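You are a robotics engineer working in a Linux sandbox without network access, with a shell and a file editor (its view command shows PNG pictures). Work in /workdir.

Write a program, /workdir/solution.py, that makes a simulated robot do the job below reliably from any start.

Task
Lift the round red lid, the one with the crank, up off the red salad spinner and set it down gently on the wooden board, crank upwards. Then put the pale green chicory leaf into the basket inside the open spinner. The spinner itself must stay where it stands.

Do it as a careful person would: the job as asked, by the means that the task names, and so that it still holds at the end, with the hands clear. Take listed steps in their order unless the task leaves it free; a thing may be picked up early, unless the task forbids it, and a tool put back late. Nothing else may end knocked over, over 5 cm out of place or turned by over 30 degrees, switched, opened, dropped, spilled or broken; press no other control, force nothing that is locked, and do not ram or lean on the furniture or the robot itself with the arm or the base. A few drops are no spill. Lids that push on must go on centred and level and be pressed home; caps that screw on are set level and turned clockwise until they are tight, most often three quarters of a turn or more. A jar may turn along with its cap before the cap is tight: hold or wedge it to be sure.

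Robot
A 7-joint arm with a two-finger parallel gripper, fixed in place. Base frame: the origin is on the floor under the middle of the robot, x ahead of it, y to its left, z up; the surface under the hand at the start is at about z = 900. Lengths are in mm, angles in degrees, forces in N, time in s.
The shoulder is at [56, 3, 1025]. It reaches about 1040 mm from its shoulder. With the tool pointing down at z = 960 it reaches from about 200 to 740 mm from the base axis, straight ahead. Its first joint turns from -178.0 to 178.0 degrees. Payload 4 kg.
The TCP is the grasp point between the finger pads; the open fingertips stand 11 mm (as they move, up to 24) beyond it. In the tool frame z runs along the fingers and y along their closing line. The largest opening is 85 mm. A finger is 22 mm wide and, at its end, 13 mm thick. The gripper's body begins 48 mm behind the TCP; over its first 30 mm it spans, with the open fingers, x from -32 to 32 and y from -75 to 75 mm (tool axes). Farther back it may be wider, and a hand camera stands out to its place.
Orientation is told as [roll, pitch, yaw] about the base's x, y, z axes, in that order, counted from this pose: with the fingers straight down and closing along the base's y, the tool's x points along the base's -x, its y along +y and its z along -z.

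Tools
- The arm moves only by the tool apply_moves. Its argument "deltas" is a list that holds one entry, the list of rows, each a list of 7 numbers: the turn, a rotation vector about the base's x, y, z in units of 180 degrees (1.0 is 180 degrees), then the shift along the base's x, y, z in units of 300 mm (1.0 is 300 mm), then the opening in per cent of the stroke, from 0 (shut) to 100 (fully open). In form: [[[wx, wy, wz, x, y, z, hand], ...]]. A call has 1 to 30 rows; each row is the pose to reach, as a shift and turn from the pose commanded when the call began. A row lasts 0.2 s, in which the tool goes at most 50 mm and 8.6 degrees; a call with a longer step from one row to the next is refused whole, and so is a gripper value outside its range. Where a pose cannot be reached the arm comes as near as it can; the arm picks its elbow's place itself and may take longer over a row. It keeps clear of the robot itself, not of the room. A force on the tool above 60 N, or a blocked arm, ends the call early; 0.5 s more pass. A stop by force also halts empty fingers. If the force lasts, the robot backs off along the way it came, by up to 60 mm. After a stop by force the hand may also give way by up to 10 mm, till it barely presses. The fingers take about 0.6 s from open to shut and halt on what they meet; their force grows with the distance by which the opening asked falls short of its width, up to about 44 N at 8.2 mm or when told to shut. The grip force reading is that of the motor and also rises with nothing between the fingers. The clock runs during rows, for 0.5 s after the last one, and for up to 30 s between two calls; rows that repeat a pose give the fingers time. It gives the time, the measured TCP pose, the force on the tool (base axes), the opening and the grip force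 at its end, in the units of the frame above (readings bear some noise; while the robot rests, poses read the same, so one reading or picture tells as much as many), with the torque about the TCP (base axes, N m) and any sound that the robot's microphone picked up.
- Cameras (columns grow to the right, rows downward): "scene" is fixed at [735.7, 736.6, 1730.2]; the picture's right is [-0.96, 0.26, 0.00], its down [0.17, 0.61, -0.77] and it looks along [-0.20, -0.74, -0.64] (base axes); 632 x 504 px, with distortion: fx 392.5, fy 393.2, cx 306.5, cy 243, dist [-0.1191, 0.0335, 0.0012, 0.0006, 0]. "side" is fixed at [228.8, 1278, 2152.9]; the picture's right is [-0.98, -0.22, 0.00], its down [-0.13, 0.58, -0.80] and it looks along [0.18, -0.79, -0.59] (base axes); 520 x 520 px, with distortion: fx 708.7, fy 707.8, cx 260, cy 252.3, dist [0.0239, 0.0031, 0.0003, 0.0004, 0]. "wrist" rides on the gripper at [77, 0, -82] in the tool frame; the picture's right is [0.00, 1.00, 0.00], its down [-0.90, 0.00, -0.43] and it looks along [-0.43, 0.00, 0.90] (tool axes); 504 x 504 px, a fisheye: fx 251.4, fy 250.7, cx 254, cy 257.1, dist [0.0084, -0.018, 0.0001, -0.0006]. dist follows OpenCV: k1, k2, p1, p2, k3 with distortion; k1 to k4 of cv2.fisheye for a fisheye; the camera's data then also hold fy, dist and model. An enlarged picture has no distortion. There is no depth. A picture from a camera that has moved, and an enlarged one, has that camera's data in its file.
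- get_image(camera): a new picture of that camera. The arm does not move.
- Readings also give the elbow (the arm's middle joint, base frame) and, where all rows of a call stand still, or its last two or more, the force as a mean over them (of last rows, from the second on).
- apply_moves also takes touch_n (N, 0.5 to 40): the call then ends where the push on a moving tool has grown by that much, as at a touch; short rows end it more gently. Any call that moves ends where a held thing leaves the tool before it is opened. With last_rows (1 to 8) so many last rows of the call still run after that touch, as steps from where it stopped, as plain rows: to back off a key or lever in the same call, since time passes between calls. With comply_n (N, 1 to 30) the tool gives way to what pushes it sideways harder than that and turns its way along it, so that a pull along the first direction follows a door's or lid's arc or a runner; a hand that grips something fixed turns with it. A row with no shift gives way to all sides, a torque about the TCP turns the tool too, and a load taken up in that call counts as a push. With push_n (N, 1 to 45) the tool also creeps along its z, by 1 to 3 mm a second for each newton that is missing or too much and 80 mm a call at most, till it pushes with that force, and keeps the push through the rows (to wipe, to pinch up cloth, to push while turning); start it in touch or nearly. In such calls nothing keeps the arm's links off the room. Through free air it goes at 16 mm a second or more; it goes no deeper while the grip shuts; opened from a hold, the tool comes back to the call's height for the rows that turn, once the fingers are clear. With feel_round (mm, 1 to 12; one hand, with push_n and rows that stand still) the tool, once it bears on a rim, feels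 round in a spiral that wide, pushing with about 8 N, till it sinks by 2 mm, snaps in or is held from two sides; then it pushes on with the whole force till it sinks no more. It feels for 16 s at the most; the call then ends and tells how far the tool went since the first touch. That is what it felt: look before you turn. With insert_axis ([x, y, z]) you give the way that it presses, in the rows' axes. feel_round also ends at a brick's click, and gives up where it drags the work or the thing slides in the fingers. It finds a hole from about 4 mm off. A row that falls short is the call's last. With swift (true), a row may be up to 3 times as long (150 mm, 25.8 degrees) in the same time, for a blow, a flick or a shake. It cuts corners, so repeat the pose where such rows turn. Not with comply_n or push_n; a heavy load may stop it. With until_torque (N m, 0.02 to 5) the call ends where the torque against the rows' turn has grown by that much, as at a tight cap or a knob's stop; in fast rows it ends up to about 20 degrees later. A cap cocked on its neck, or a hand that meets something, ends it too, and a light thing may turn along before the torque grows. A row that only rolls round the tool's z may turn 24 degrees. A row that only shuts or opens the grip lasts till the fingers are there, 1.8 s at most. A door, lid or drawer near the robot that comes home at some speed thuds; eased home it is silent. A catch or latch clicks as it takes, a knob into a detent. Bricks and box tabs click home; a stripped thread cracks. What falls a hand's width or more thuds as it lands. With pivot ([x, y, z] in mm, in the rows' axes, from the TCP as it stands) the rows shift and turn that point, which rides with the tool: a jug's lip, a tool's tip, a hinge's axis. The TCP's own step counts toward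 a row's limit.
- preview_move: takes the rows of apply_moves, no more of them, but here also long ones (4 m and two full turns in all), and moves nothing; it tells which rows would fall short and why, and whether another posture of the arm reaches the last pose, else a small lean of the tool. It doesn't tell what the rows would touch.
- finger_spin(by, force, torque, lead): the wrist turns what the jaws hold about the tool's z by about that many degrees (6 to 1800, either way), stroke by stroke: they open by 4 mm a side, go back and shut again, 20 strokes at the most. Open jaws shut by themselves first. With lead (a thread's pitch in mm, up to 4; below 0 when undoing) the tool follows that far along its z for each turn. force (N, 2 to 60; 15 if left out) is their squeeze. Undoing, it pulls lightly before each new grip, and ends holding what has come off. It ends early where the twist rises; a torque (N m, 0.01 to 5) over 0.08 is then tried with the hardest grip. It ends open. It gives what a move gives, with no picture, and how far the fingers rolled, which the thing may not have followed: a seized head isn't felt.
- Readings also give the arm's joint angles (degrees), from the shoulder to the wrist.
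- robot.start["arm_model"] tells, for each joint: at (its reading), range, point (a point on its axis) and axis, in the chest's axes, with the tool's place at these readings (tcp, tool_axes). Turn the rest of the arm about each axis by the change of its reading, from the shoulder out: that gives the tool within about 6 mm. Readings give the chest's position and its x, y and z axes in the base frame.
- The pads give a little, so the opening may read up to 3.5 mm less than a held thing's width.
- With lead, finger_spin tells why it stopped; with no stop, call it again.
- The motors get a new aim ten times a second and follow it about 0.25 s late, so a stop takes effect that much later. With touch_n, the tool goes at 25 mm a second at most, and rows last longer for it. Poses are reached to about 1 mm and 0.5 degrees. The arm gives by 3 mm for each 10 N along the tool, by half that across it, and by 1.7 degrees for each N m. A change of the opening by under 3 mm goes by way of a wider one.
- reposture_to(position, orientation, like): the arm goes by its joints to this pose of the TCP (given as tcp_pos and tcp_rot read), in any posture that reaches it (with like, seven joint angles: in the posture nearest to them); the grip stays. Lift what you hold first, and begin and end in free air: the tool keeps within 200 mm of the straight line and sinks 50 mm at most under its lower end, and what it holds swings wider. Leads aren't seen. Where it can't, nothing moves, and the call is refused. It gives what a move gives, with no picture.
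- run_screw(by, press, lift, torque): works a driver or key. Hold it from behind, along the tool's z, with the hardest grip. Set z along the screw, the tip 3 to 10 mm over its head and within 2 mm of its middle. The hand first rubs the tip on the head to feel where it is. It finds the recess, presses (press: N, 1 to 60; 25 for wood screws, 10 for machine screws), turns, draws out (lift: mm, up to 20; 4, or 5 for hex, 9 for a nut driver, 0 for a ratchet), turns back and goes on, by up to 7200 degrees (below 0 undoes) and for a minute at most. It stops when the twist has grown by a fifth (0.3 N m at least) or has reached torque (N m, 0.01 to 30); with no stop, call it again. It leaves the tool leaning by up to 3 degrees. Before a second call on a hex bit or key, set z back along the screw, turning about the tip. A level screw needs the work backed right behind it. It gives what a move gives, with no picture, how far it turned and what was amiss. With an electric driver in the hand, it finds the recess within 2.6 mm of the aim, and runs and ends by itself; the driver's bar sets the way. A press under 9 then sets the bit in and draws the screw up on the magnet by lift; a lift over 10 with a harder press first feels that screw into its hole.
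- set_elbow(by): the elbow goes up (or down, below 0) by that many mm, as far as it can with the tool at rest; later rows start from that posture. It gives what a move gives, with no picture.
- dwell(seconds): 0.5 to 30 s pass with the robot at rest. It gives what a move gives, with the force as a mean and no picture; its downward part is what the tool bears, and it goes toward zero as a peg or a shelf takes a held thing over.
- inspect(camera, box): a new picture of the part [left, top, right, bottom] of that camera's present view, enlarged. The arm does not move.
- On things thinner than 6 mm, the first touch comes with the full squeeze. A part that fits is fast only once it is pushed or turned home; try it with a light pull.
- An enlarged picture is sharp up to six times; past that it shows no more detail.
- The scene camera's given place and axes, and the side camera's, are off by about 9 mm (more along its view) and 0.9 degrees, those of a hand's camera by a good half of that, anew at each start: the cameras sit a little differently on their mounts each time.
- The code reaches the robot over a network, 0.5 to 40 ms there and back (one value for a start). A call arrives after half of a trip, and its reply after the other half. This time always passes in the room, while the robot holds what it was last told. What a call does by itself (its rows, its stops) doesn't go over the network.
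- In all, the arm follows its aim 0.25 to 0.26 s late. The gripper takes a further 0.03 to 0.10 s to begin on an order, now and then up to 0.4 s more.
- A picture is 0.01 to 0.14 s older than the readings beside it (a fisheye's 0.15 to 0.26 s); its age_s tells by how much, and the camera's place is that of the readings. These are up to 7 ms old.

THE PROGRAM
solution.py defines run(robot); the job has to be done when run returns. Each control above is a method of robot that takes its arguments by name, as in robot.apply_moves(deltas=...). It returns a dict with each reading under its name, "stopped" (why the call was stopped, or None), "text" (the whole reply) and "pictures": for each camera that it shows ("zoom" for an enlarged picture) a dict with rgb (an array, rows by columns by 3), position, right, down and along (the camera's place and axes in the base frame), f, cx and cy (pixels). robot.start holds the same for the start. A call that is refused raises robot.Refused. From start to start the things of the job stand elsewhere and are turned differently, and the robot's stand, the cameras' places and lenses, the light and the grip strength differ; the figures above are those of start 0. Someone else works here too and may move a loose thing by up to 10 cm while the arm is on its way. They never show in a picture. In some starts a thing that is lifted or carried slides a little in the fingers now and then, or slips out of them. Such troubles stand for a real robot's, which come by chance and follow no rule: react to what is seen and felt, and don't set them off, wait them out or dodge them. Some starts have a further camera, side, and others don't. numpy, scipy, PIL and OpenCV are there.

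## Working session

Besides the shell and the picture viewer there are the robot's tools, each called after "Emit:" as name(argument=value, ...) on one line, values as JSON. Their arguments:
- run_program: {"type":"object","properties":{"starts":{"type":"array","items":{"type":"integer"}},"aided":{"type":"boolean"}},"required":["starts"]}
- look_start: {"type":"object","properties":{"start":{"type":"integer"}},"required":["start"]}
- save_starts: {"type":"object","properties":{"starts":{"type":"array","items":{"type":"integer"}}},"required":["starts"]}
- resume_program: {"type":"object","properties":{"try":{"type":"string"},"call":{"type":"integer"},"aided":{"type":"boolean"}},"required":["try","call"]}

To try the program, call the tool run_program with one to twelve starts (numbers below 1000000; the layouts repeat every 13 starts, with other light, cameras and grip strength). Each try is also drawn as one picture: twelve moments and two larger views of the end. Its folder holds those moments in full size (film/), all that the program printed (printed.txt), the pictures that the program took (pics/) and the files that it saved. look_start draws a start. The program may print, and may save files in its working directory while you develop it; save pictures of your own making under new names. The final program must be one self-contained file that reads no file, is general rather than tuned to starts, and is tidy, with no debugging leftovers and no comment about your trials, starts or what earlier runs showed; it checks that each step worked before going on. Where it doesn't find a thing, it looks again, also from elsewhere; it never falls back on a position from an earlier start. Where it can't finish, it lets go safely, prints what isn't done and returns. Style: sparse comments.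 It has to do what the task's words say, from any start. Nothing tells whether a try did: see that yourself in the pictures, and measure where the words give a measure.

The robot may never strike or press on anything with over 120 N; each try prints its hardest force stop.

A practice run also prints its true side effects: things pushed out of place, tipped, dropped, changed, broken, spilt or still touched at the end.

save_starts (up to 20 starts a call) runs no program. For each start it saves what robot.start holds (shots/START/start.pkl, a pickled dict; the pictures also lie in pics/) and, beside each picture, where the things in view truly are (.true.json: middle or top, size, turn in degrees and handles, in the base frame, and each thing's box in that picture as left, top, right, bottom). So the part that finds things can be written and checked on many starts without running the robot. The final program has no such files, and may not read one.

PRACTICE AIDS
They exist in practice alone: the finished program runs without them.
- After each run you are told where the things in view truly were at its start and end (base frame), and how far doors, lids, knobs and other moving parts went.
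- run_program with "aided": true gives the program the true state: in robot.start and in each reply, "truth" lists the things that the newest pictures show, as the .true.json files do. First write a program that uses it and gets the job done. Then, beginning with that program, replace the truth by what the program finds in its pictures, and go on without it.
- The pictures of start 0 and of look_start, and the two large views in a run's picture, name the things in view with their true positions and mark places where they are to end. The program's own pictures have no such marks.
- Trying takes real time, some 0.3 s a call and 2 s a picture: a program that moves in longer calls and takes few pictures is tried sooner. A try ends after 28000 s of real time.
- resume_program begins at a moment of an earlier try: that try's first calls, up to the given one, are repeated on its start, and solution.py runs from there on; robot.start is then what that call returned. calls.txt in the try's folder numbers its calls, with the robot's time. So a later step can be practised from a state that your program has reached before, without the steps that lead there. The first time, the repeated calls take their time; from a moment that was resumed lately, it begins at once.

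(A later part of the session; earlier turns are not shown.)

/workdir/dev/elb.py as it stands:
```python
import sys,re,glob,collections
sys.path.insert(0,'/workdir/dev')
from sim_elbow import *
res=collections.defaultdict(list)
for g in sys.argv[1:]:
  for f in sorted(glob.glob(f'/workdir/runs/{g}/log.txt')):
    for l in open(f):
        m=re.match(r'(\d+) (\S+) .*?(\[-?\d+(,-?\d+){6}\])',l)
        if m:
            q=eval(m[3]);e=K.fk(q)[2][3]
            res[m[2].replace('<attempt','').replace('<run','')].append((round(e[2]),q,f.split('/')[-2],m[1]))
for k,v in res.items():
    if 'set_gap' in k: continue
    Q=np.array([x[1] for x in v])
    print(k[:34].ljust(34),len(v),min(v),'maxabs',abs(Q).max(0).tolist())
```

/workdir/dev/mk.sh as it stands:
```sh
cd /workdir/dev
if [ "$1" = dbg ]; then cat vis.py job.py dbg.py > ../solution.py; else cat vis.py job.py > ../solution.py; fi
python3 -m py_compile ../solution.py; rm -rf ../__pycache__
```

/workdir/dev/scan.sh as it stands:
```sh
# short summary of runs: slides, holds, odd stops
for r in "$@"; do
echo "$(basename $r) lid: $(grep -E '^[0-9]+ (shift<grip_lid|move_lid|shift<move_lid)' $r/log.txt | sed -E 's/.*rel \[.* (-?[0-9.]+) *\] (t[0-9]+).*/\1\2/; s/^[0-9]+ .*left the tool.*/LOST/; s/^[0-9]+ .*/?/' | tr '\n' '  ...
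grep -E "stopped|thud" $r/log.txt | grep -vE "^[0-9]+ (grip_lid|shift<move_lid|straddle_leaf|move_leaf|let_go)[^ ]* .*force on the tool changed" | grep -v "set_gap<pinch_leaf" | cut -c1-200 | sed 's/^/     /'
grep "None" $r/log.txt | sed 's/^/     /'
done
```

Emit:
run_program(starts=[44,45,46,47,48,49,50,51,52,53,54,55], aided=true)

```text
start 44: the program ran to its end; ended at 141 s after 70 calls; force stops 0; side effects: none; picture: runs/034_start44/film.png
truly, at the start (base frame, mm): spinner lid middle [740.0, -264.0, 1183.0], turned -141.0 degrees; board top [632.0, 201.0, 922.0], turned -135.0 degrees; chicory leaf middle [431.0, 63.0, 907.0], turned -135.0 degrees; flat slicer frame middle [343.0, -168.0, 917.0], turned -94.0 degrees; spiral slicer frame middle [499.0, -164.0, 980.0], turned -90.0 degrees; slicer crank middle [494.0, -234.0, 1004.0], turned to 0.0 degrees (shut 0.0, open 360.0); slicer carriage middle [494.0, -235.0, 951.0], slid to 0.0 (shut 0.0, open 95.0); left stacking bar middle [214.0, -319.0, 988.0], turned to -0.0 degrees (shut 0.0, open 175.0); black tamper middle [162.0, -311.0, 1055.0], turned -135.0 degrees; narrow plating ring middle [132.0, -255.0, 929.0], turned -135.0 degrees; shallow pull-out bin middle [444.0, -41.0, 748.0], slid to 0.0 (shut 0.0, open 220.0); wooden board middle [632.0, 201.0, 911.0], turned -135.0 degrees; deep pull-out bin middle [534.0, 48.0, 736.0], slid to 0.0 (shut 0.0, open 220.0); red nozzle case middle [149.0, -357.0, 943.0], turned -135.0 degrees; steel pudding mould middle [81.0, -296.0, 935.0], turned -135.0 degrees; piping nozzle middle [81.0, -296.0, 929.0], turned -135.0 degrees
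truly, at the end (base frame, mm): spinner lid middle [636.0, 221.0, 965.0], turned -97.0 degrees; board top [632.0, 201.0, 922.0], turned -135.0 degrees; chicory leaf middle [718.0, -265.0, 931.0], turned 157.0 degrees; slicer crank middle [494.0, -234.0, 1004.0], turned to 0.0 degrees (shut 0.0, open 360.0); spiral slicer frame middle [499.0, -164.0, 980.0], turned -90.0 degrees; slicer carriage middle [494.0, -235.0, 951.0], slid to 0.0 (shut 0.0, open 95.0)
truly, parts that move: slicer crank turns from 0 (shut) to 360 (open) degrees: 0 at the start, 0 to 0 on the way, 0 at the end; slicer carriage slides from 0 (shut) to 95 (open) mm: 0 at the start, 0 to 0 on the way, 0 at the end; left stacking bar turns from 0 (shut) to 175 (open) degrees: -0 at the start, -0 to -0 on the way, -0 at the end; shallow pull-out bin slides from 0 (shut) to 220 (open) mm: 0 at the start, 0 to 0 on the way, 0 at the end; deep pull-out bin slides from 0 (shut) to 220 (open) mm: 0 at the start, 0 to 0 on the way, 0 at the end; spinner crank turns from 0 (shut) to 360 (open) degrees: -0 at the start, -0 to 3.2 on the way, 3.2 at the end; mill crank turns from 0 (shut) to 360 (open) degrees: -0 at the start, -0 to -0 on the way, -0 at the end; short tweezers leg turns from 0 (shut) to 6 (open) degrees: -0 at the start, -0 to -0 on the way, -0 at the end
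Done.

start 45: the program ran to its end; ended at 141 s after 71 calls; force stops 0; side effects: none; picture: runs/034_start45/film.png
truly, at the start (base frame, mm): spinner lid middle [705.0, -299.0, 1183.0], turned -141.0 degrees; board top [597.0, 166.0, 922.0], turned -135.0 degrees; chicory leaf middle [395.0, 28.0, 907.0], turned -135.0 degrees; spiral slicer frame middle [463.0, -200.0, 980.0], turned -90.0 degrees; slicer crank middle [458.0, -269.0, 1004.0], turned to 0.0 degrees (shut 0.0, open 360.0); slicer carriage middle [458.0, -271.0, 951.0], slid to 0.0 (shut 0.0, open 95.0); flat slicer frame middle [307.0, -204.0, 917.0], turned -94.0 degrees; handled box grater middle [785.0, -117.0, 1003.0], turned 153.0 degrees; salad spinner middle [706.0, -298.0, 1031.0], turned -135.0 degrees; wooden board middle [597.0, 166.0, 911.0], turned -135.0 degrees; worn spatula middle [830.0, -105.0, 995.0], turned -28.0 degrees; spinner crank middle [799.0, -269.0, 1263.0], turned to -0.0 degrees (shut 0.0, open 360.0); black scoop middle [798.0, -56.0, 980.0], turned -24.0 degrees; shallow pull-out bin middle [409.0, -76.0, 748.0], slid to 0.0 (shut 0.0, open 220.0); deep pull-out bin middle [498.0, 12.0, 736.0], slid to 0.0 (shut 0.0, open 220.0); cream spatula middle [863.0, -115.0, 961.0], turned -26.0 degrees
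truly, at the end (base frame, mm): spinner lid middle [600.0, 185.0, 965.0], turned -104.0 degrees; board top [597.0, 166.0, 922.0], turned -135.0 degrees; chicory leaf middle [712.0, -311.0, 931.0], turned -21.0 degrees; slicer crank middle [458.0, -269.0, 1004.0], turned to 0.0 degrees (shut 0.0, open 360.0); spinner crank middle [657.0, 266.0, 1045.0], turned to 0.3 degrees (shut 0.0, open 360.0); spiral slicer frame middle [463.0, -200.0, 980.0], turned -90.0 degrees
truly, parts that move: slicer crank turns from 0 (shut) to 360 (open) degrees: 0 at the start, 0 to 0 on the way, 0 at the end; slicer carriage slides from 0 (shut) to 95 (open) mm: 0 at the start, 0 to 0 on the way, 0 at the end; spinner crank turns from 0 (shut) to 360 (open) degrees: -0 at the start, -0 to 0.3 on the way, 0.3 at the end; shallow pull-out bin slides from 0 (shut) to 220 (open) mm: 0 at the start, 0 to 0 on the way, 0 at the end; deep pull-out bin slides from 0 (shut) to 220 (open) mm: 0 at the start, 0 to 0 on the way, 0 at the end; mill crank turns from 0 (shut) to 360 (open) degrees: -0 at the start, -0 to -0 on the way, -0 at the end; short tweezers leg turns from 0 (shut) to 6 (open) degrees: -0 at the start, -0 to -0 on the way, -0 at the end; utensil drawer slides from 0 (shut) to 380 (open) mm: 0 at the start, 0 to 0 on the way, 0 at the end
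Done.

start 46: the program ran to its end; ended at 169 s after 88 calls; force stops 0; side effects: none; picture: runs/034_start46/film.png
truly, at the start (base frame, mm): spinner lid middle [740.0, -264.0, 1183.0], turned -141.0 degrees; board top [632.0, 201.0, 922.0], turned -135.0 degrees; chicory leaf middle [431.0, 63.0, 907.0], turned -135.0 degrees; flat slicer frame middle [343.0, -168.0, 917.0], turned -94.0 degrees; spiral slicer frame middle [499.0, -164.0, 980.0], turned -90.0 degrees; slicer crank middle [494.0, -234.0, 1004.0], turned to 0.0 degrees (shut 0.0, open 360.0); slicer carriage middle [494.0, -235.0, 951.0], slid to 0.0 (shut 0.0, open 95.0); left stacking bar middle [214.0, -319.0, 988.0], turned to -0.0 degrees (shut 0.0, open 175.0); black tamper middle [162.0, -311.0, 1055.0], turned -135.0 degrees; narrow plating ring middle [132.0, -255.0, 929.0], turned -135.0 degrees; shallow pull-out bin middle [444.0, -41.0, 748.0], slid to 0.0 (shut 0.0, open 220.0); wooden board middle [632.0, 201.0, 911.0], turned -135.0 degrees; deep pull-out bin middle [534.0, 48.0, 736.0], slid to 0.0 (shut 0.0, open 220.0); red nozzle case middle [149.0, -357.0, 943.0], turned -135.0 degrees; steel pudding mould middle [81.0, -296.0, 935.0], turned -135.0 degrees; piping nozzle middle [81.0, -296.0, 929.0], turned -135.0 degrees
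truly, at the end (base frame, mm): spinner lid middle [635.0, 215.0, 965.0], turned -94.0 degrees; board top [632.0, 201.0, 922.0], turned -135.0 degrees; chicory leaf middle [723.0, -250.0, 931.0], turned 163.0 degrees; slicer crank middle [494.0, -234.0, 1004.0], turned to 0.0 degrees (shut 0.0, open 360.0); spiral slicer frame middle [499.0, -164.0, 980.0], turned -90.0 degrees; slicer carriage middle [494.0, -235.0, 951.0], slid to 0.0 (shut 0.0, open 95.0)
truly, parts that move: slicer crank turns from 0 (shut) to 360 (open) degrees: 0 at the start, 0 to 0 on the way, 0 at the end; slicer carriage slides from 0 (shut) to 95 (open) mm: 0 at the start, 0 to 0 on the way, 0 at the end; left stacking bar turns from 0 (shut) to 175 (open) degrees: -0 at the start, -0 to -0 on the way, -0 at the end; shallow pull-out bin slides from 0 (shut) to 220 (open) mm: 0 at the start, 0 to 0 on the way, 0 at the end; deep pull-out bin slides from 0 (shut) to 220 (open) mm: 0 at the start, 0 to 0 on the way, 0 at the end; spinner crank turns from 0 (shut) to 360 (open) degrees: -0 at the start, -0.1 to 1.2 on the way, 0.8 at the end; mill crank turns from 0 (shut) to 360 (open) degrees: -0 at the start, -0 to -0 on the way, -0 at the end; short tweezers leg turns from 0 (shut) to 6 (open) degrees: -0 at the start, -0 to -0 on the way, -0 at the end
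move_lid: the thing slipped out of the fingers
Done.

start 47: the program ran to its end; ended at 139 s after 71 calls; force stops 0; side effects: none; picture: runs/034_start47/film.png
truly, at the start (base frame, mm): spinner lid middle [705.0, -299.0, 1183.0], turned -141.0 degrees; board top [597.0, 166.0, 922.0], turned -135.0 degrees; chicory leaf middle [395.0, 28.0, 907.0], turned -135.0 degrees; spiral slicer frame middle [463.0, -200.0, 980.0], turned -90.0 degrees; slicer crank middle [458.0, -269.0, 1004.0], turned to 0.0 degrees (shut 0.0, open 360.0); slicer carriage middle [458.0, -271.0, 951.0], slid to 0.0 (shut 0.0, open 95.0); flat slicer frame middle [307.0, -204.0, 917.0], turned -94.0 degrees; handled box grater middle [785.0, -117.0, 1003.0], turned 153.0 degrees; salad spinner middle [706.0, -298.0, 1031.0], turned -135.0 degrees; wooden board middle [597.0, 166.0, 911.0], turned -135.0 degrees; worn spatula middle [830.0, -105.0, 995.0], turned -28.0 degrees; spinner crank middle [799.0, -269.0, 1263.0], turned to -0.0 degrees (shut 0.0, open 360.0); black scoop middle [798.0, -56.0, 980.0], turned -24.0 degrees; shallow pull-out bin middle [409.0, -76.0, 748.0], slid to 0.0 (shut 0.0, open 220.0); deep pull-out bin middle [498.0, 12.0, 736.0], slid to 0.0 (shut 0.0, open 220.0); cream spatula middle [863.0, -115.0, 961.0], turned -26.0 degrees
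truly, at the end (base frame, mm): spinner lid middle [600.0, 183.0, 965.0], turned -104.0 degrees; chicory leaf middle [686.0, -302.0, 931.0], turned 158.0 degrees; slicer crank middle [458.0, -269.0, 1004.0], turned to 0.0 degrees (shut 0.0, open 360.0); spinner crank middle [657.0, 263.0, 1045.0], turned to -0.6 degrees (shut 0.0, open 360.0); spiral slicer frame middle [463.0, -200.0, 980.0], turned -90.0 degrees
truly, parts that move: slicer crank turns from 0 (shut) to 360 (open) degrees: 0 at the start, 0 to 0 on the way, 0 at the end; slicer carriage slides from 0 (shut) to 95 (open) mm: 0 at the start, 0 to 0 on the way, 0 at the end; spinner crank turns from 0 (shut) to 360 (open) degrees: -0 at the start, -0.6 to -0 on the way, -0.6 at the end; shallow pull-out bin slides from 0 (shut) to 220 (open) mm: 0 at the start, 0 to 0 on the way, 0 at the end; deep pull-out bin slides from 0 (shut) to 220 (open) mm: 0 at the start, 0 to 0 on the way, 0 at the end; mill crank turns from 0 (shut) to 360 (open) degrees: -0 at the start, -0 to -0 on the way, -0 at the end; short tweezers leg turns from 0 (shut) to 6 (open) degrees: -0 at the start, -0 to -0 on the way, -0 at the end; utensil drawer slides from 0 (shut) to 380 (open) mm: 0 at the start, 0 to 0 on the way, 0 at the end
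Done.

start 48: the program ran to its end; ended at 144 s after 71 calls; force stops 0; side effects: none; picture: runs/034_start48/film.png
truly, at the start (base frame, mm): spinner lid middle [740.0, -264.0, 1183.0], turned -141.0 degrees; board top [632.0, 201.0, 922.0], turned -135.0 degrees; chicory leaf middle [431.0, 63.0, 907.0], turned -135.0 degrees; flat slicer frame middle [343.0, -168.0, 917.0], turned -94.0 degrees; spiral slicer frame middle [499.0, -164.0, 980.0], turned -90.0 degrees; slicer crank middle [494.0, -234.0, 1004.0], turned to 0.0 degrees (shut 0.0, open 360.0); slicer carriage middle [494.0, -235.0, 951.0], slid to 0.0 (shut 0.0, open 95.0); left stacking bar middle [214.0, -319.0, 988.0], turned to -0.0 degrees (shut 0.0, open 175.0); black tamper middle [162.0, -311.0, 1055.0], turned -135.0 degrees; narrow plating ring middle [132.0, -255.0, 929.0], turned -135.0 degrees; shallow pull-out bin middle [444.0, -41.0, 748.0], slid to 0.0 (shut 0.0, open 220.0); wooden board middle [632.0, 201.0, 911.0], turned -135.0 degrees; deep pull-out bin middle [534.0, 48.0, 736.0], slid to 0.0 (shut 0.0, open 220.0); red nozzle case middle [149.0, -357.0, 943.0], turned -135.0 degrees; steel pudding mould middle [81.0, -296.0, 935.0], turned -135.0 degrees; piping nozzle middle [81.0, -296.0, 929.0], turned -135.0 degrees
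truly, at the end (base frame, mm): spinner lid middle [635.0, 218.0, 965.0], turned -101.0 degrees; board top [632.0, 201.0, 922.0], turned -135.0 degrees; chicory leaf middle [725.0, -270.0, 931.0], turned 163.0 degrees; slicer crank middle [494.0, -234.0, 1004.0], turned to 0.0 degrees (shut 0.0, open 360.0); spiral slicer frame middle [499.0, -164.0, 980.0], turned -90.0 degrees; slicer carriage middle [494.0, -235.0, 951.0], slid to 0.0 (shut 0.0, open 95.0)
truly, parts that move: slicer crank turns from 0 (shut) to 360 (open) degrees: 0 at the start, 0 to 0 on the way, 0 at the end; slicer carriage slides from 0 (shut) to 95 (open) mm: 0 at the start, 0 to 0 on the way, 0 at the end; left stacking bar turns from 0 (shut) to 175 (open) degrees: -0 at the start, -0 to -0 on the way, -0 at the end; shallow pull-out bin slides from 0 (shut) to 220 (open) mm: 0 at the start, 0 to 0 on the way, 0 at the end; deep pull-out bin slides from 0 (shut) to 220 (open) mm: 0 at the start, 0 to 0 on the way, 0 at the end; spinner crank turns from 0 (shut) to 360 (open) degrees: -0 at the start, -0.5 to -0 on the way, -0.5 at the end; mill crank turns from 0 (shut) to 360 (open) degrees: -0 at the start, -0 to -0 on the way, -0 at the end; utensil drawer slides from 0 (shut) to 380 (open) mm: 0 at the start, 0 to 0 on the way, 0 at the end
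Done.

start 49: the program ran to its end; ended at 143 s after 73 calls; force stops 0; side effects: none; picture: runs/034_start49/film.png
truly, at the start (base frame, mm): spinner lid middle [705.0, -299.0, 1183.0], turned -141.0 degrees; board top [597.0, 166.0, 922.0], turned -135.0 degrees; chicory leaf middle [395.0, 28.0, 907.0], turned -135.0 degrees; spiral slicer frame middle [463.0, -200.0, 980.0], turned -90.0 degrees; slicer crank middle [458.0, -269.0, 1004.0], turned to 0.0 degrees (shut 0.0, open 360.0); slicer carriage middle [458.0, -271.0, 951.0], slid to 0.0 (shut 0.0, open 95.0); flat slicer frame middle [307.0, -204.0, 917.0], turned -94.0 degrees; handled box grater middle [785.0, -117.0, 1003.0], turned 153.0 degrees; salad spinner middle [706.0, -298.0, 1031.0], turned -135.0 degrees; wooden board middle [597.0, 166.0, 911.0], turned -135.0 degrees; worn spatula middle [830.0, -105.0, 995.0], turned -28.0 degrees; spinner crank middle [799.0, -269.0, 1263.0], turned to -0.0 degrees (shut 0.0, open 360.0); black scoop middle [798.0, -56.0, 980.0], turned -24.0 degrees; shallow pull-out bin middle [409.0, -76.0, 748.0], slid to 0.0 (shut 0.0, open 220.0); deep pull-out bin middle [498.0, 12.0, 736.0], slid to 0.0 (shut 0.0, open 220.0); cream spatula middle [863.0, -115.0, 961.0], turned -26.0 degrees
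truly, at the end (base frame, mm): spinner lid middle [598.0, 177.0, 965.0], turned -102.0 degrees; board top [597.0, 166.0, 922.0], turned -135.0 degrees; chicory leaf middle [709.0, -307.0, 931.0], turned -29.0 degrees; spinner crank middle [654.0, 258.0, 1045.0], turned to -1.0 degrees (shut 0.0, open 360.0); slicer crank middle [458.0, -269.0, 1004.0], turned to 0.0 degrees (shut 0.0, open 360.0); spiral slicer frame middle [463.0, -200.0, 980.0], turned -90.0 degrees
truly, parts that move: slicer crank turns from 0 (shut) to 360 (open) degrees: 0 at the start, 0 to 0 on the way, 0 at the end; slicer carriage slides from 0 (shut) to 95 (open) mm: 0 at the start, 0 to 0 on the way, 0 at the end; spinner crank turns from 0 (shut) to 360 (open) degrees: -0 at the start, -1.1 to 0.1 on the way, -1 at the end; shallow pull-out bin slides from 0 (shut) to 220 (open) mm: 0 at the start, 0 to 0 on the way, 0 at the end; deep pull-out bin slides from 0 (shut) to 220 (open) mm: 0 at the start, 0 to 0 on the way, 0 at the end; mill crank turns from 0 (shut) to 360 (open) degrees: -0 at the start, -0 to -0 on the way, -0 at the end; short tweezers leg turns from 0 (shut) to 6 (open) degrees: -0 at the start, -0 to -0 on the way, -0 at the end; utensil drawer slides from 0 (shut) to 380 (open) mm: 0 at the start, 0 to 0 on the way, 0 at the end
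Done.

start 50: the program ran to its end; ended at 166 s after 88 calls; force stops 0; side effects: none; picture: runs/034_start50/film.png
truly, at the start (base frame, mm): spinner lid middle [740.0, -264.0, 1183.0], turned -141.0 degrees; board top [632.0, 201.0, 922.0], turned -135.0 degrees; chicory leaf middle [431.0, 63.0, 907.0], turned -135.0 degrees; flat slicer frame middle [343.0, -168.0, 917.0], turned -94.0 degrees; spiral slicer frame middle [499.0, -164.0, 980.0], turned -90.0 degrees; slicer crank middle [494.0, -234.0, 1004.0], turned to 0.0 degrees (shut 0.0, open 360.0); slicer carriage middle [494.0, -235.0, 951.0], slid to 0.0 (shut 0.0, open 95.0); left stacking bar middle [214.0, -319.0, 988.0], turned to -0.0 degrees (shut 0.0, open 175.0); black tamper middle [162.0, -311.0, 1055.0], turned -135.0 degrees; narrow plating ring middle [132.0, -255.0, 929.0], turned -135.0 degrees; shallow pull-out bin middle [444.0, -41.0, 748.0], slid to 0.0 (shut 0.0, open 220.0); wooden board middle [632.0, 201.0, 911.0], turned -135.0 degrees; deep pull-out bin middle [534.0, 48.0, 736.0], slid to 0.0 (shut 0.0, open 220.0); red nozzle case middle [149.0, -357.0, 943.0], turned -135.0 degrees; steel pudding mould middle [81.0, -296.0, 935.0], turned -135.0 degrees; piping nozzle middle [81.0, -296.0, 929.0], turned -135.0 degrees
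truly, at the end (base frame, mm): spinner lid middle [628.0, 217.0, 965.0], turned -100.0 degrees; board top [632.0, 201.0, 922.0], turned -135.0 degrees; chicory leaf middle [724.0, -271.0, 931.0], turned 165.0 degrees; slicer crank middle [494.0, -234.0, 1004.0], turned to 0.0 degrees (shut 0.0, open 360.0); spiral slicer frame middle [499.0, -164.0, 980.0], turned -90.0 degrees; slicer carriage middle [494.0, -235.0, 951.0], slid to 0.0 (shut 0.0, open 95.0)
truly, parts that move: slicer crank turns from 0 (shut) to 360 (open) degrees: 0 at the start, 0 to 0 on the way, 0 at the end; slicer carriage slides from 0 (shut) to 95 (open) mm: 0 at the start, 0 to 0 on the way, 0 at the end; left stacking bar turns from 0 (shut) to 175 (open) degrees: -0 at the start, -0 to -0 on the way, -0 at the end; shallow pull-out bin slides from 0 (shut) to 220 (open) mm: 0 at the start, 0 to 0 on the way, 0 at the end; deep pull-out bin slides from 0 (shut) to 220 (open) mm: 0 at the start, 0 to 0 on the way, 0 at the end; spinner crank turns from 0 (shut) to 360 (open) degrees: -0 at the start, -0 to 2.6 on the way, 2.6 at the end; mill crank turns from 0 (shut) to 360 (open) degrees: -0 at the start, -0 to -0 on the way, -0 at the end; short tweezers leg turns from 0 (shut) to 6 (open) degrees: -0 at the start, -0 to -0 on the way, -0 at the end
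move_lid: the lid did not come up freely
Done.

start 51: the program ran to its end; ended at 140 s after 71 calls; force stops 0; side effects: none; picture: runs/034_start51/film.png
truly, at the start (base frame, mm): spinner lid middle [740.0, -264.0, 1183.0], turned -141.0 degrees; board top [632.0, 201.0, 922.0], turned -135.0 degrees; chicory leaf middle [431.0, 63.0, 907.0], turned -135.0 degrees; flat slicer frame middle [343.0, -168.0, 917.0], turned -94.0 degrees; spiral slicer frame middle [499.0, -164.0, 980.0], turned -90.0 degrees; slicer crank middle [494.0, -234.0, 1004.0], turned to 0.0 degrees (shut 0.0, open 360.0); slicer carriage middle [494.0, -235.0, 951.0], slid to 0.0 (shut 0.0, open 95.0); left stacking bar middle [214.0, -319.0, 988.0], turned to -0.0 degrees (shut 0.0, open 175.0); black tamper middle [162.0, -311.0, 1055.0], turned -135.0 degrees; narrow plating ring middle [132.0, -255.0, 929.0], turned -135.0 degrees; shallow pull-out bin middle [444.0, -41.0, 748.0], slid to 0.0 (shut 0.0, open 220.0); wooden board middle [632.0, 201.0, 911.0], turned -135.0 degrees; deep pull-out bin middle [534.0, 48.0, 736.0], slid to 0.0 (shut 0.0, open 220.0); red nozzle case middle [149.0, -357.0, 943.0], turned -135.0 degrees; steel pudding mould middle [81.0, -296.0, 935.0], turned -135.0 degrees; piping nozzle middle [81.0, -296.0, 929.0], turned -135.0 degrees
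truly, at the end (base frame, mm): spinner lid middle [635.0, 218.0, 965.0], turned -101.0 degrees; board top [632.0, 201.0, 922.0], turned -135.0 degrees; chicory leaf middle [723.0, -270.0, 931.0], turned 164.0 degrees; slicer crank middle [494.0, -234.0, 1004.0], turned to 0.0 degrees (shut 0.0, open 360.0); spiral slicer frame middle [499.0, -164.0, 980.0], turned -90.0 degrees; slicer carriage middle [494.0, -235.0, 951.0], slid to 0.0 (shut 0.0, open 95.0)
truly, parts that move: slicer crank turns from 0 (shut) to 360 (open) degrees: 0 at the start, 0 to 0 on the way, 0 at the end; slicer carriage slides from 0 (shut) to 95 (open) mm: 0 at the start, 0 to 0 on the way, 0 at the end; left stacking bar turns from 0 (shut) to 175 (open) degrees: -0 at the start, -0 to -0 on the way, -0 at the end; shallow pull-out bin slides from 0 (shut) to 220 (open) mm: 0 at the start, 0 to 0 on the way, 0 at the end; deep pull-out bin slides from 0 (shut) to 220 (open) mm: 0 at the start, 0 to 0 on the way, 0 at the end; spinner crank turns from 0 (shut) to 360 (open) degrees: -0 at the start, -0.1 to 0.1 on the way, -0 at the end; mill crank turns from 0 (shut) to 360 (open) degrees: -0 at the start, -0 to -0 on the way, -0 at the end; short tweezers leg turns from 0 (shut) to 6 (open) degrees: -0 at the start, -0 to -0 on the way, -0 at the end
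Done.

start 52: the program ran to its end; ended at 139 s after 71 calls; force stops 0; side effects: none; picture: runs/034_start52/film.png
truly, at the start (base frame, mm): spinner lid middle [776.0, -299.0, 1183.0], turned -141.0 degrees; board top [668.0, 166.0, 922.0], turned -135.0 degrees; chicory leaf middle [466.0, 28.0, 907.0], turned -135.0 degrees; flat slicer frame middle [378.0, -204.0, 917.0], turned -94.0 degrees; spiral slicer frame middle [534.0, -200.0, 980.0], turned -90.0 degrees; slicer crank middle [529.0, -269.0, 1004.0], turned to 0.0 degrees (shut 0.0, open 360.0); slicer carriage middle [529.0, -271.0, 951.0], slid to 0.0 (shut 0.0, open 95.0); left stacking bar middle [249.0, -354.0, 988.0], turned to -0.0 degrees (shut 0.0, open 175.0); black tamper middle [198.0, -346.0, 1055.0], turned -135.0 degrees; narrow plating ring middle [167.0, -290.0, 929.0], turned -135.0 degrees; shallow pull-out bin middle [480.0, -76.0, 748.0], slid to 0.0 (shut 0.0, open 220.0); wooden board middle [668.0, 166.0, 911.0], turned -135.0 degrees; steel pudding mould middle [116.0, -331.0, 935.0], turned -135.0 degrees; piping nozzle middle [116.0, -331.0, 929.0], turned -135.0 degrees; deep pull-out bin middle [569.0, 12.0, 736.0], slid to 0.0 (shut 0.0, open 220.0)
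truly, at the end (base frame, mm): spinner lid middle [666.0, 189.0, 965.0], turned -107.0 degrees; board top [668.0, 166.0, 922.0], turned -135.0 degrees; chicory leaf middle [767.0, -308.0, 931.0], turned 163.0 degrees; slicer crank middle [529.0, -269.0, 1004.0], turned to 0.0 degrees (shut 0.0, open 360.0); spiral slicer frame middle [534.0, -200.0, 980.0], turned -90.0 degrees
truly, parts that move: slicer crank turns from 0 (shut) to 360 (open) degrees: 0 at the start, 0 to 0 on the way, 0 at the end; slicer carriage slides from 0 (shut) to 95 (open) mm: 0 at the start, 0 to 0 on the way, 0 at the end; left stacking bar turns from 0 (shut) to 175 (open) degrees: -0 at the start, -0 to -0 on the way, -0 at the end; shallow pull-out bin slides from 0 (shut) to 220 (open) mm: 0 at the start, 0 to 0 on the way, 0 at the end; deep pull-out bin slides from 0 (shut) to 220 (open) mm: 0 at the start, 0 to 0 on the way, 0 at the end; spinner crank turns from 0 (shut) to 360 (open) degrees: -0 at the start, -0.1 to 1.5 on the way, 1.5 at the end; mill crank turns from 0 (shut) to 360 (open) degrees: -0 at the start, -0 to -0 on the way, -0 at the end; short tweezers leg turns from 0 (shut) to 6 (open) degrees: -0 at the start, -0 to -0 on the way, -0 at the end
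Done.

start 53: the program ran to its end; ended at 169 s after 88 calls; force stops 0; side effects: none; picture: runs/034_start53/film.png
truly, at the start (base frame, mm): spinner lid middle [705.0, -299.0, 1183.0], turned -141.0 degrees; board top [597.0, 166.0, 922.0], turned -135.0 degrees; chicory leaf middle [395.0, 28.0, 907.0], turned -135.0 degrees; spiral slicer frame middle [463.0, -200.0, 980.0], turned -90.0 degrees; slicer crank middle [458.0, -269.0, 1004.0], turned to 0.0 degrees (shut 0.0, open 360.0); slicer carriage middle [458.0, -271.0, 951.0], slid to 0.0 (shut 0.0, open 95.0); flat slicer frame middle [307.0, -204.0, 917.0], turned -94.0 degrees; handled box grater middle [785.0, -117.0, 1003.0], turned 153.0 degrees; salad spinner middle [706.0, -298.0, 1031.0], turned -135.0 degrees; wooden board middle [597.0, 166.0, 911.0], turned -135.0 degrees; worn spatula middle [830.0, -105.0, 995.0], turned -28.0 degrees; spinner crank middle [799.0, -269.0, 1263.0], turned to -0.0 degrees (shut 0.0, open 360.0); black scoop middle [798.0, -56.0, 980.0], turned -24.0 degrees; shallow pull-out bin middle [409.0, -76.0, 748.0], slid to 0.0 (shut 0.0, open 220.0); deep pull-out bin middle [498.0, 12.0, 736.0], slid to 0.0 (shut 0.0, open 220.0); cream spatula middle [863.0, -115.0, 961.0], turned -26.0 degrees
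truly, at the end (base frame, mm): spinner lid middle [601.0, 189.0, 965.0], turned -102.0 degrees; board top [597.0, 166.0, 922.0], turned -135.0 degrees; chicory leaf middle [672.0, -293.0, 931.0], turned 156.0 degrees; slicer crank middle [458.0, -269.0, 1004.0], turned to 0.0 degrees (shut 0.0, open 360.0); spinner crank middle [648.0, 276.0, 1045.0], turned to 5.6 degrees (shut 0.0, open 360.0); spiral slicer frame middle [463.0, -200.0, 980.0], turned -90.0 degrees
truly, parts that move: slicer crank turns from 0 (shut) to 360 (open) degrees: 0 at the start, 0 to 0 on the way, 0 at the end; slicer carriage slides from 0 (shut) to 95 (open) mm: 0 at the start, 0 to 0 on the way, 0 at the end; spinner crank turns from 0 (shut) to 360 (open) degrees: -0 at the start, -0.1 to 5.7 on the way, 5.6 at the end; shallow pull-out bin slides from 0 (shut) to 220 (open) mm: 0 at the start, 0 to 0 on the way, 0 at the end; deep pull-out bin slides from 0 (shut) to 220 (open) mm: 0 at the start, 0 to 0 on the way, 0 at the end; mill crank turns from 0 (shut) to 360 (open) degrees: -0 at the start, -0 to -0 on the way, -0 at the end; short tweezers leg turns from 0 (shut) to 6 (open) degrees: -0 at the start, -0 to -0 on the way, -0 at the end; utensil drawer slides from 0 (shut) to 380 (open) mm: 0 at the start, 0 to 0 on the way, 0 at the end
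move_lid: the thing slipped out of the fingers
Done.

start 54: the program ran to its end; ended at 144 s after 75 calls; force stops 0; side effects: none; picture: runs/034_start54/film.png
truly, at the start (base frame, mm): spinner lid middle [740.0, -264.0, 1183.0], turned -141.0 degrees; board top [632.0, 201.0, 922.0], turned -135.0 degrees; chicory leaf middle [431.0, 63.0, 907.0], turned -135.0 degrees; flat slicer frame middle [343.0, -168.0, 917.0], turned -94.0 degrees; spiral slicer frame middle [499.0, -164.0, 980.0], turned -90.0 degrees; slicer crank middle [494.0, -234.0, 1004.0], turned to 0.0 degrees (shut 0.0, open 360.0); slicer carriage middle [494.0, -235.0, 951.0], slid to 0.0 (shut 0.0, open 95.0); left stacking bar middle [214.0, -319.0, 988.0], turned to -0.0 degrees (shut 0.0, open 175.0); black tamper middle [162.0, -311.0, 1055.0], turned -135.0 degrees; narrow plating ring middle [132.0, -255.0, 929.0], turned -135.0 degrees; shallow pull-out bin middle [444.0, -41.0, 748.0], slid to 0.0 (shut 0.0, open 220.0); wooden board middle [632.0, 201.0, 911.0], turned -135.0 degrees; deep pull-out bin middle [534.0, 48.0, 736.0], slid to 0.0 (shut 0.0, open 220.0); red nozzle case middle [149.0, -357.0, 943.0], turned -135.0 degrees; steel pudding mould middle [81.0, -296.0, 935.0], turned -135.0 degrees; piping nozzle middle [81.0, -296.0, 929.0], turned -135.0 degrees
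truly, at the end (base frame, mm): spinner lid middle [632.0, 225.0, 965.0], turned -103.0 degrees; board top [632.0, 201.0, 922.0], turned -135.0 degrees; chicory leaf middle [721.0, -269.0, 931.0], turned 164.0 degrees; slicer crank middle [494.0, -234.0, 1004.0], turned to 0.0 degrees (shut 0.0, open 360.0); spiral slicer frame middle [499.0, -164.0, 980.0], turned -90.0 degrees; slicer carriage middle [494.0, -235.0, 951.0], slid to 0.0 (shut 0.0, open 95.0)
truly, parts that move: slicer crank turns from 0 (shut) to 360 (open) degrees: 0 at the start, 0 to 0 on the way, 0 at the end; slicer carriage slides from 0 (shut) to 95 (open) mm: 0 at the start, 0 to 0 on the way, 0 at the end; left stacking bar turns from 0 (shut) to 175 (open) degrees: -0 at the start, -0 to -0 on the way, -0 at the end; shallow pull-out bin slides from 0 (shut) to 220 (open) mm: 0 at the start, 0 to 0 on the way, 0 at the end; deep pull-out bin slides from 0 (shut) to 220 (open) mm: 0 at the start, 0 to 0 on the way, 0 at the end; spinner crank turns from 0 (shut) to 360 (open) degrees: -0 at the start, -0 to 1.9 on the way, 1.9 at the end; mill crank turns from 0 (shut) to 360 (open) degrees: -0 at the start, -0 to -0 on the way, -0 at the end; short tweezers leg turns from 0 (shut) to 6 (open) degrees: -0 at the start, -0 to -0 on the way, -0 at the end
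Done.

start 55: the program ran to its end; ended at 136 s after 70 calls; force stops 0; side effects: none; picture: runs/034_start55/film.png
truly, at the start (base frame, mm): spinner lid middle [776.0, -299.0, 1183.0], turned -141.0 degrees; board top [668.0, 166.0, 922.0], turned -135.0 degrees; chicory leaf middle [466.0, 28.0, 907.0], turned -135.0 degrees; flat slicer frame middle [378.0, -204.0, 917.0], turned -94.0 degrees; spiral slicer frame middle [534.0, -200.0, 980.0], turned -90.0 degrees; slicer crank middle [529.0, -269.0, 1004.0], turned to 0.0 degrees (shut 0.0, open 360.0); slicer carriage middle [529.0, -271.0, 951.0], slid to 0.0 (shut 0.0, open 95.0); left stacking bar middle [249.0, -354.0, 988.0], turned to -0.0 degrees (shut 0.0, open 175.0); black tamper middle [198.0, -346.0, 1055.0], turned -135.0 degrees; narrow plating ring middle [167.0, -290.0, 929.0], turned -135.0 degrees; shallow pull-out bin middle [480.0, -76.0, 748.0], slid to 0.0 (shut 0.0, open 220.0); wooden board middle [668.0, 166.0, 911.0], turned -135.0 degrees; steel pudding mould middle [116.0, -331.0, 935.0], turned -135.0 degrees; piping nozzle middle [116.0, -331.0, 929.0], turned -135.0 degrees; deep pull-out bin middle [569.0, 12.0, 736.0], slid to 0.0 (shut 0.0, open 220.0)
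truly, at the end (base frame, mm): spinner lid middle [669.0, 185.0, 965.0], turned -106.0 degrees; board top [668.0, 166.0, 922.0], turned -135.0 degrees; chicory leaf middle [763.0, -306.0, 931.0], turned 165.0 degrees; slicer crank middle [529.0, -269.0, 1004.0], turned to 0.0 degrees (shut 0.0, open 360.0); spiral slicer frame middle [534.0, -200.0, 980.0], turned -90.0 degrees
truly, parts that move: slicer crank turns from 0 (shut) to 360 (open) degrees: 0 at the start, 0 to 0 on the way, 0 at the end; slicer carriage slides from 0 (shut) to 95 (open) mm: 0 at the start, 0 to 0 on the way, 0 at the end; left stacking bar turns from 0 (shut) to 175 (open) degrees: -0 at the start, -0 to -0 on the way, -0 at the end; shallow pull-out bin slides from 0 (shut) to 220 (open) mm: 0 at the start, 0 to 0 on the way, 0 at the end; deep pull-out bin slides from 0 (shut) to 220 (open) mm: 0 at the start, 0 to 0 on the way, 0 at the end; spinner crank turns from 0 (shut) to 360 (open) degrees: -0 at the start, -0.2 to 0.1 on the way, 0.1 at the end; mill crank turns from 0 (shut) to 360 (open) degrees: -0 at the start, -0 to -0 on the way, -0 at the end; short tweezers leg turns from 0 (shut) to 6 (open) degrees: -0 at the start, -0 to -0 on the way, -0 at the end
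Done.
```

```bash
cd /workdir; sh dev/scan.sh runs/034_start*; grep -h find_open_tub runs/034_start*/log.txt; python3 dev/elb.py 'runs/034_start*' | head -20
```

```text
034_start44 lid: -54.9t0 -63.5t6 -63.4t0  bd1 leaf: 11.5:-4.9t91 11.9:-14.t88 
034_start45 lid: -55.t0 -54.7t1 -54.5t0  bd2 leaf: 12.6:-17.6t84 12.6:-10.5t86 
034_start46 lid: -54.6t0 LOST -55.5t1 -61.9t6 -61.7t0  bd2 leaf: 12.0:-8.5t93 12.0:-12.3t90 
     23 move_lid<attempt 41.0 [708.5, -163.5, 1300.5] Fz 0.5 gap 0.1 26.7 [-42,20,-8,80,-78,53,92] stopped in row 7: the held thing left the tool; the commande  
034_start47 lid: -54.3t0 -55.1t2 -54.5t0  bd2 leaf: 12.4:-14.t87 12.4:-18.9t86 
       > find_board None
034_start48 lid: -55.1t0 -54.8t1 -55.t0  bd2 leaf: 11.6:-4.7t90 11.6:-10.t89 
034_start49 lid: -54.6t0 -55.3t1 -54.8t0  bd2 leaf: 13.1:-20.6t71 13.1:-13.6t73 
034_start50 lid: -71.t0 -59.7t2 -59.7t1 -59.t0  bd1 leaf: 11.4:-5.9t90 11.4:-10.6t89 
034_start51 lid: -55.3t0 -54.5t1 -54.9t0  bd2 leaf: 11.8:-6.5t87 11.8:-13.6t88 
034_start52 lid: -55.3t0 -54.8t0 -55.1t0  bd2 leaf: 13.8:-17.t73 11.9:-21.2t89 
034_start53 lid: -54.2t0 LOST -55.2t1 -57.1t7 -57.9t0  bd2 leaf: 12.2:-4.6t90 11.8:-18.4t88 
     23 move_lid<attempt 43.3 [673.5, -184.8, 1301.8] Fz 1.1 gap 0.0 18.6 [-55,19,-20,82,-75,54,93] stopped in row 7: the held thing left the tool; the commande  
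034_start54 lid: -55.3t0 -55.5t0 -54.9t0  bd2 leaf: 11.6:-5.5t91 12.1:-11.1t88 
034_start55 lid: -55.t0 -54.8t1 -54.8t0  bd1 leaf: 12.0:-5.t89 12.0:-11.7t88 
  > find_open_tub [ 742.  -262.8  900. ] h0 s0.89  
  > find_open_tub [ 707.  -297.1  900. ] h0 s0.83  
  > find_open_tub [ 740.6 -263.8  900. ] h0 s0.86  
  > find_open_tub [ 706.5 -298.1  900. ] h0 s0.86  
  > find_open_tub [ 740.6 -262.6  900. ] h0 s0.83  err [-0.4  0.4  0. ]
  > find_open_tub [ 704.7 -299.9  900. ] h0 s0.81  
  > find_open_tub [ 738.6 -262.2  900. ] h0 s0.83  
  > find_open_tub [ 740.2 -263.7  900. ] h0 s0.81  
  > find_open_tub [ 776.  -296.1  900. ] h0 s0.89  
  > find_open_tub [ 707.3 -297.   900. ] h0 s0.81  
  > find_open_tub [ 741.6 -259.8  900. ] h0 s0.81  
  > find_open_tub [ 777.1 -298.2  900. ] h0 s0.86  
```

View /workdir/runs/034_start53/film.png

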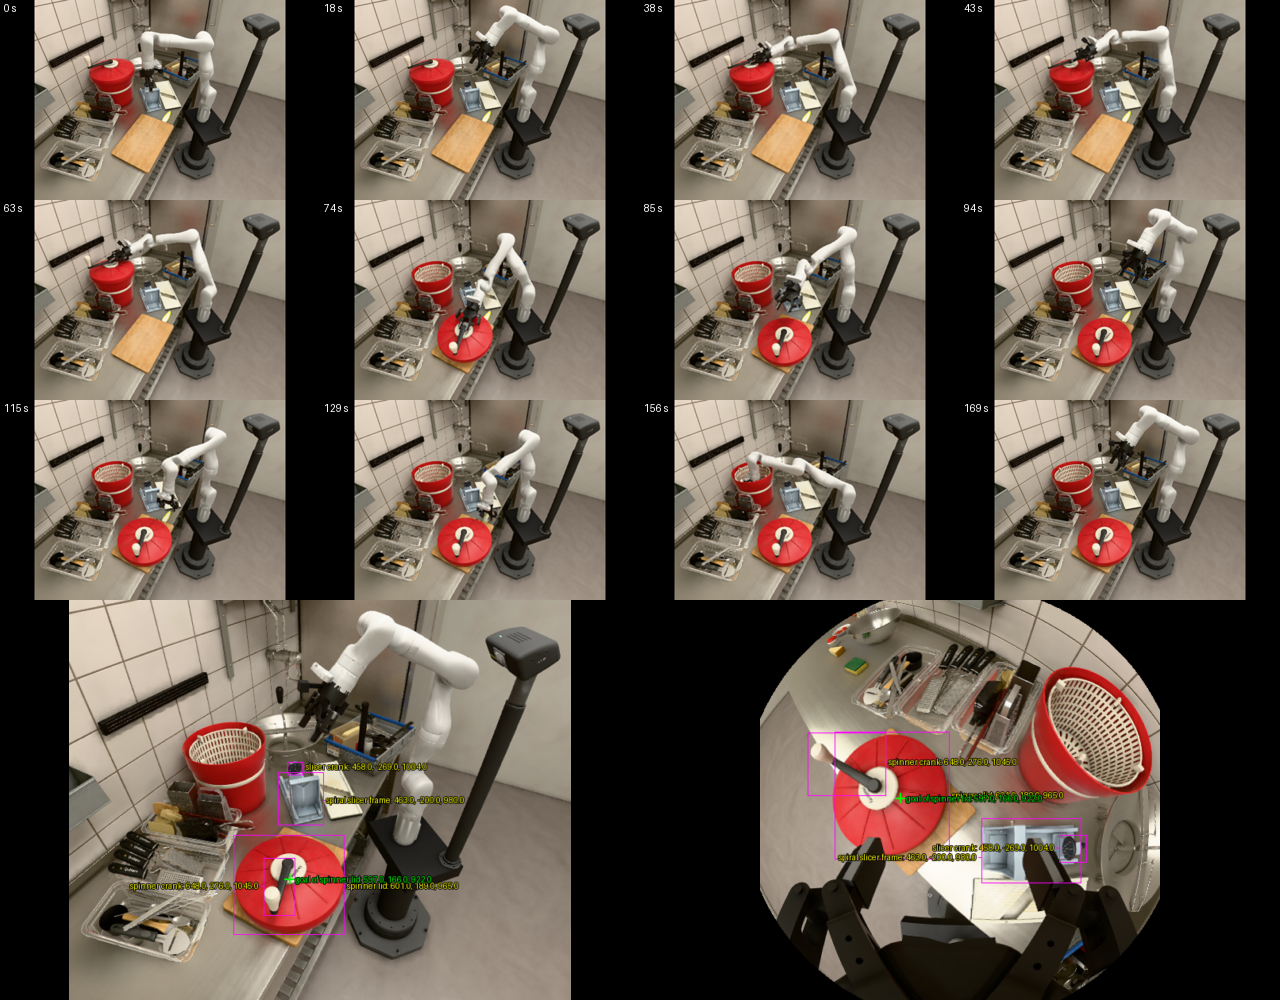

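```bash
cd /workdir; sh dev/mk.sh; cp solution.py dev/final_b.py; wc -l solution.py; grep -n "open(\|truth\|_log\|pickle\|json" solution.py; grep -n "#" solution.py; python3 -m pyflakes solution.py 2>&1 | head; sed -n '/^def find_open_tub/,/^def find_board/p' solution.py
```

```text
918 solution.py
16:# Shapes in mm. Round things are (radius, height) pairs; the lid's origin is the top of its disc.
32:# The hand, its camera and the wrist as balls: x, y, z in the tool frame and radius.
282:    # Its reflection in the steel is paler than the wood itself.
647:        # Straightening the wrist on the way would make the elbow swing out.
809:        # A leaf that will not roll on edge, as when it lies upside down, is taken with any hold.
850:        # The board's corner is known to be free of other things, should the leaf slip.
python3.13: No module named pyflakes
def find_open_tub(view, near):
    """The middle of the open spinner's foot, found within a hand's width of near."""
    parts = blobs(cleaned(view.red), 1500, 3)
    if not parts:
        return None
    red = np.any(parts, axis=0)
    pixels = outline(red, ~grown(view.value < 0.1, 2), 500)
    within = pixels + 4 * unit(view.pixels(near + TUB_HEIGHT * UP) - pixels)
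    outer = pixels[red[tuple(np.clip(within[:, ::-1], 0, np.subtract(red.shape, 1)).astype(int).T)]]
    if len(outer) < 60:
        return None
    shape = lathe(TUB)
    edge = Edge(view, outer)
    best = None
    for shift in [np.zeros(3)] + [70 * toward(h) for h in range(0, 360, 90)]:
        centre = fitted(lambda x: edge.misfit(shape + x) + 0.5, near + shift)
        score = edge.coverage(shape + centre, 3)
        plausible = apart(centre, near) < 130 and abs(centre[2] - near[2]) < 25
        if plausible and score > 0.6 and (best is None or score > best.score):
            best = Sighting(at_height(centre, near[2]), score=score)
    return best


def find_board(view, last=None):
```

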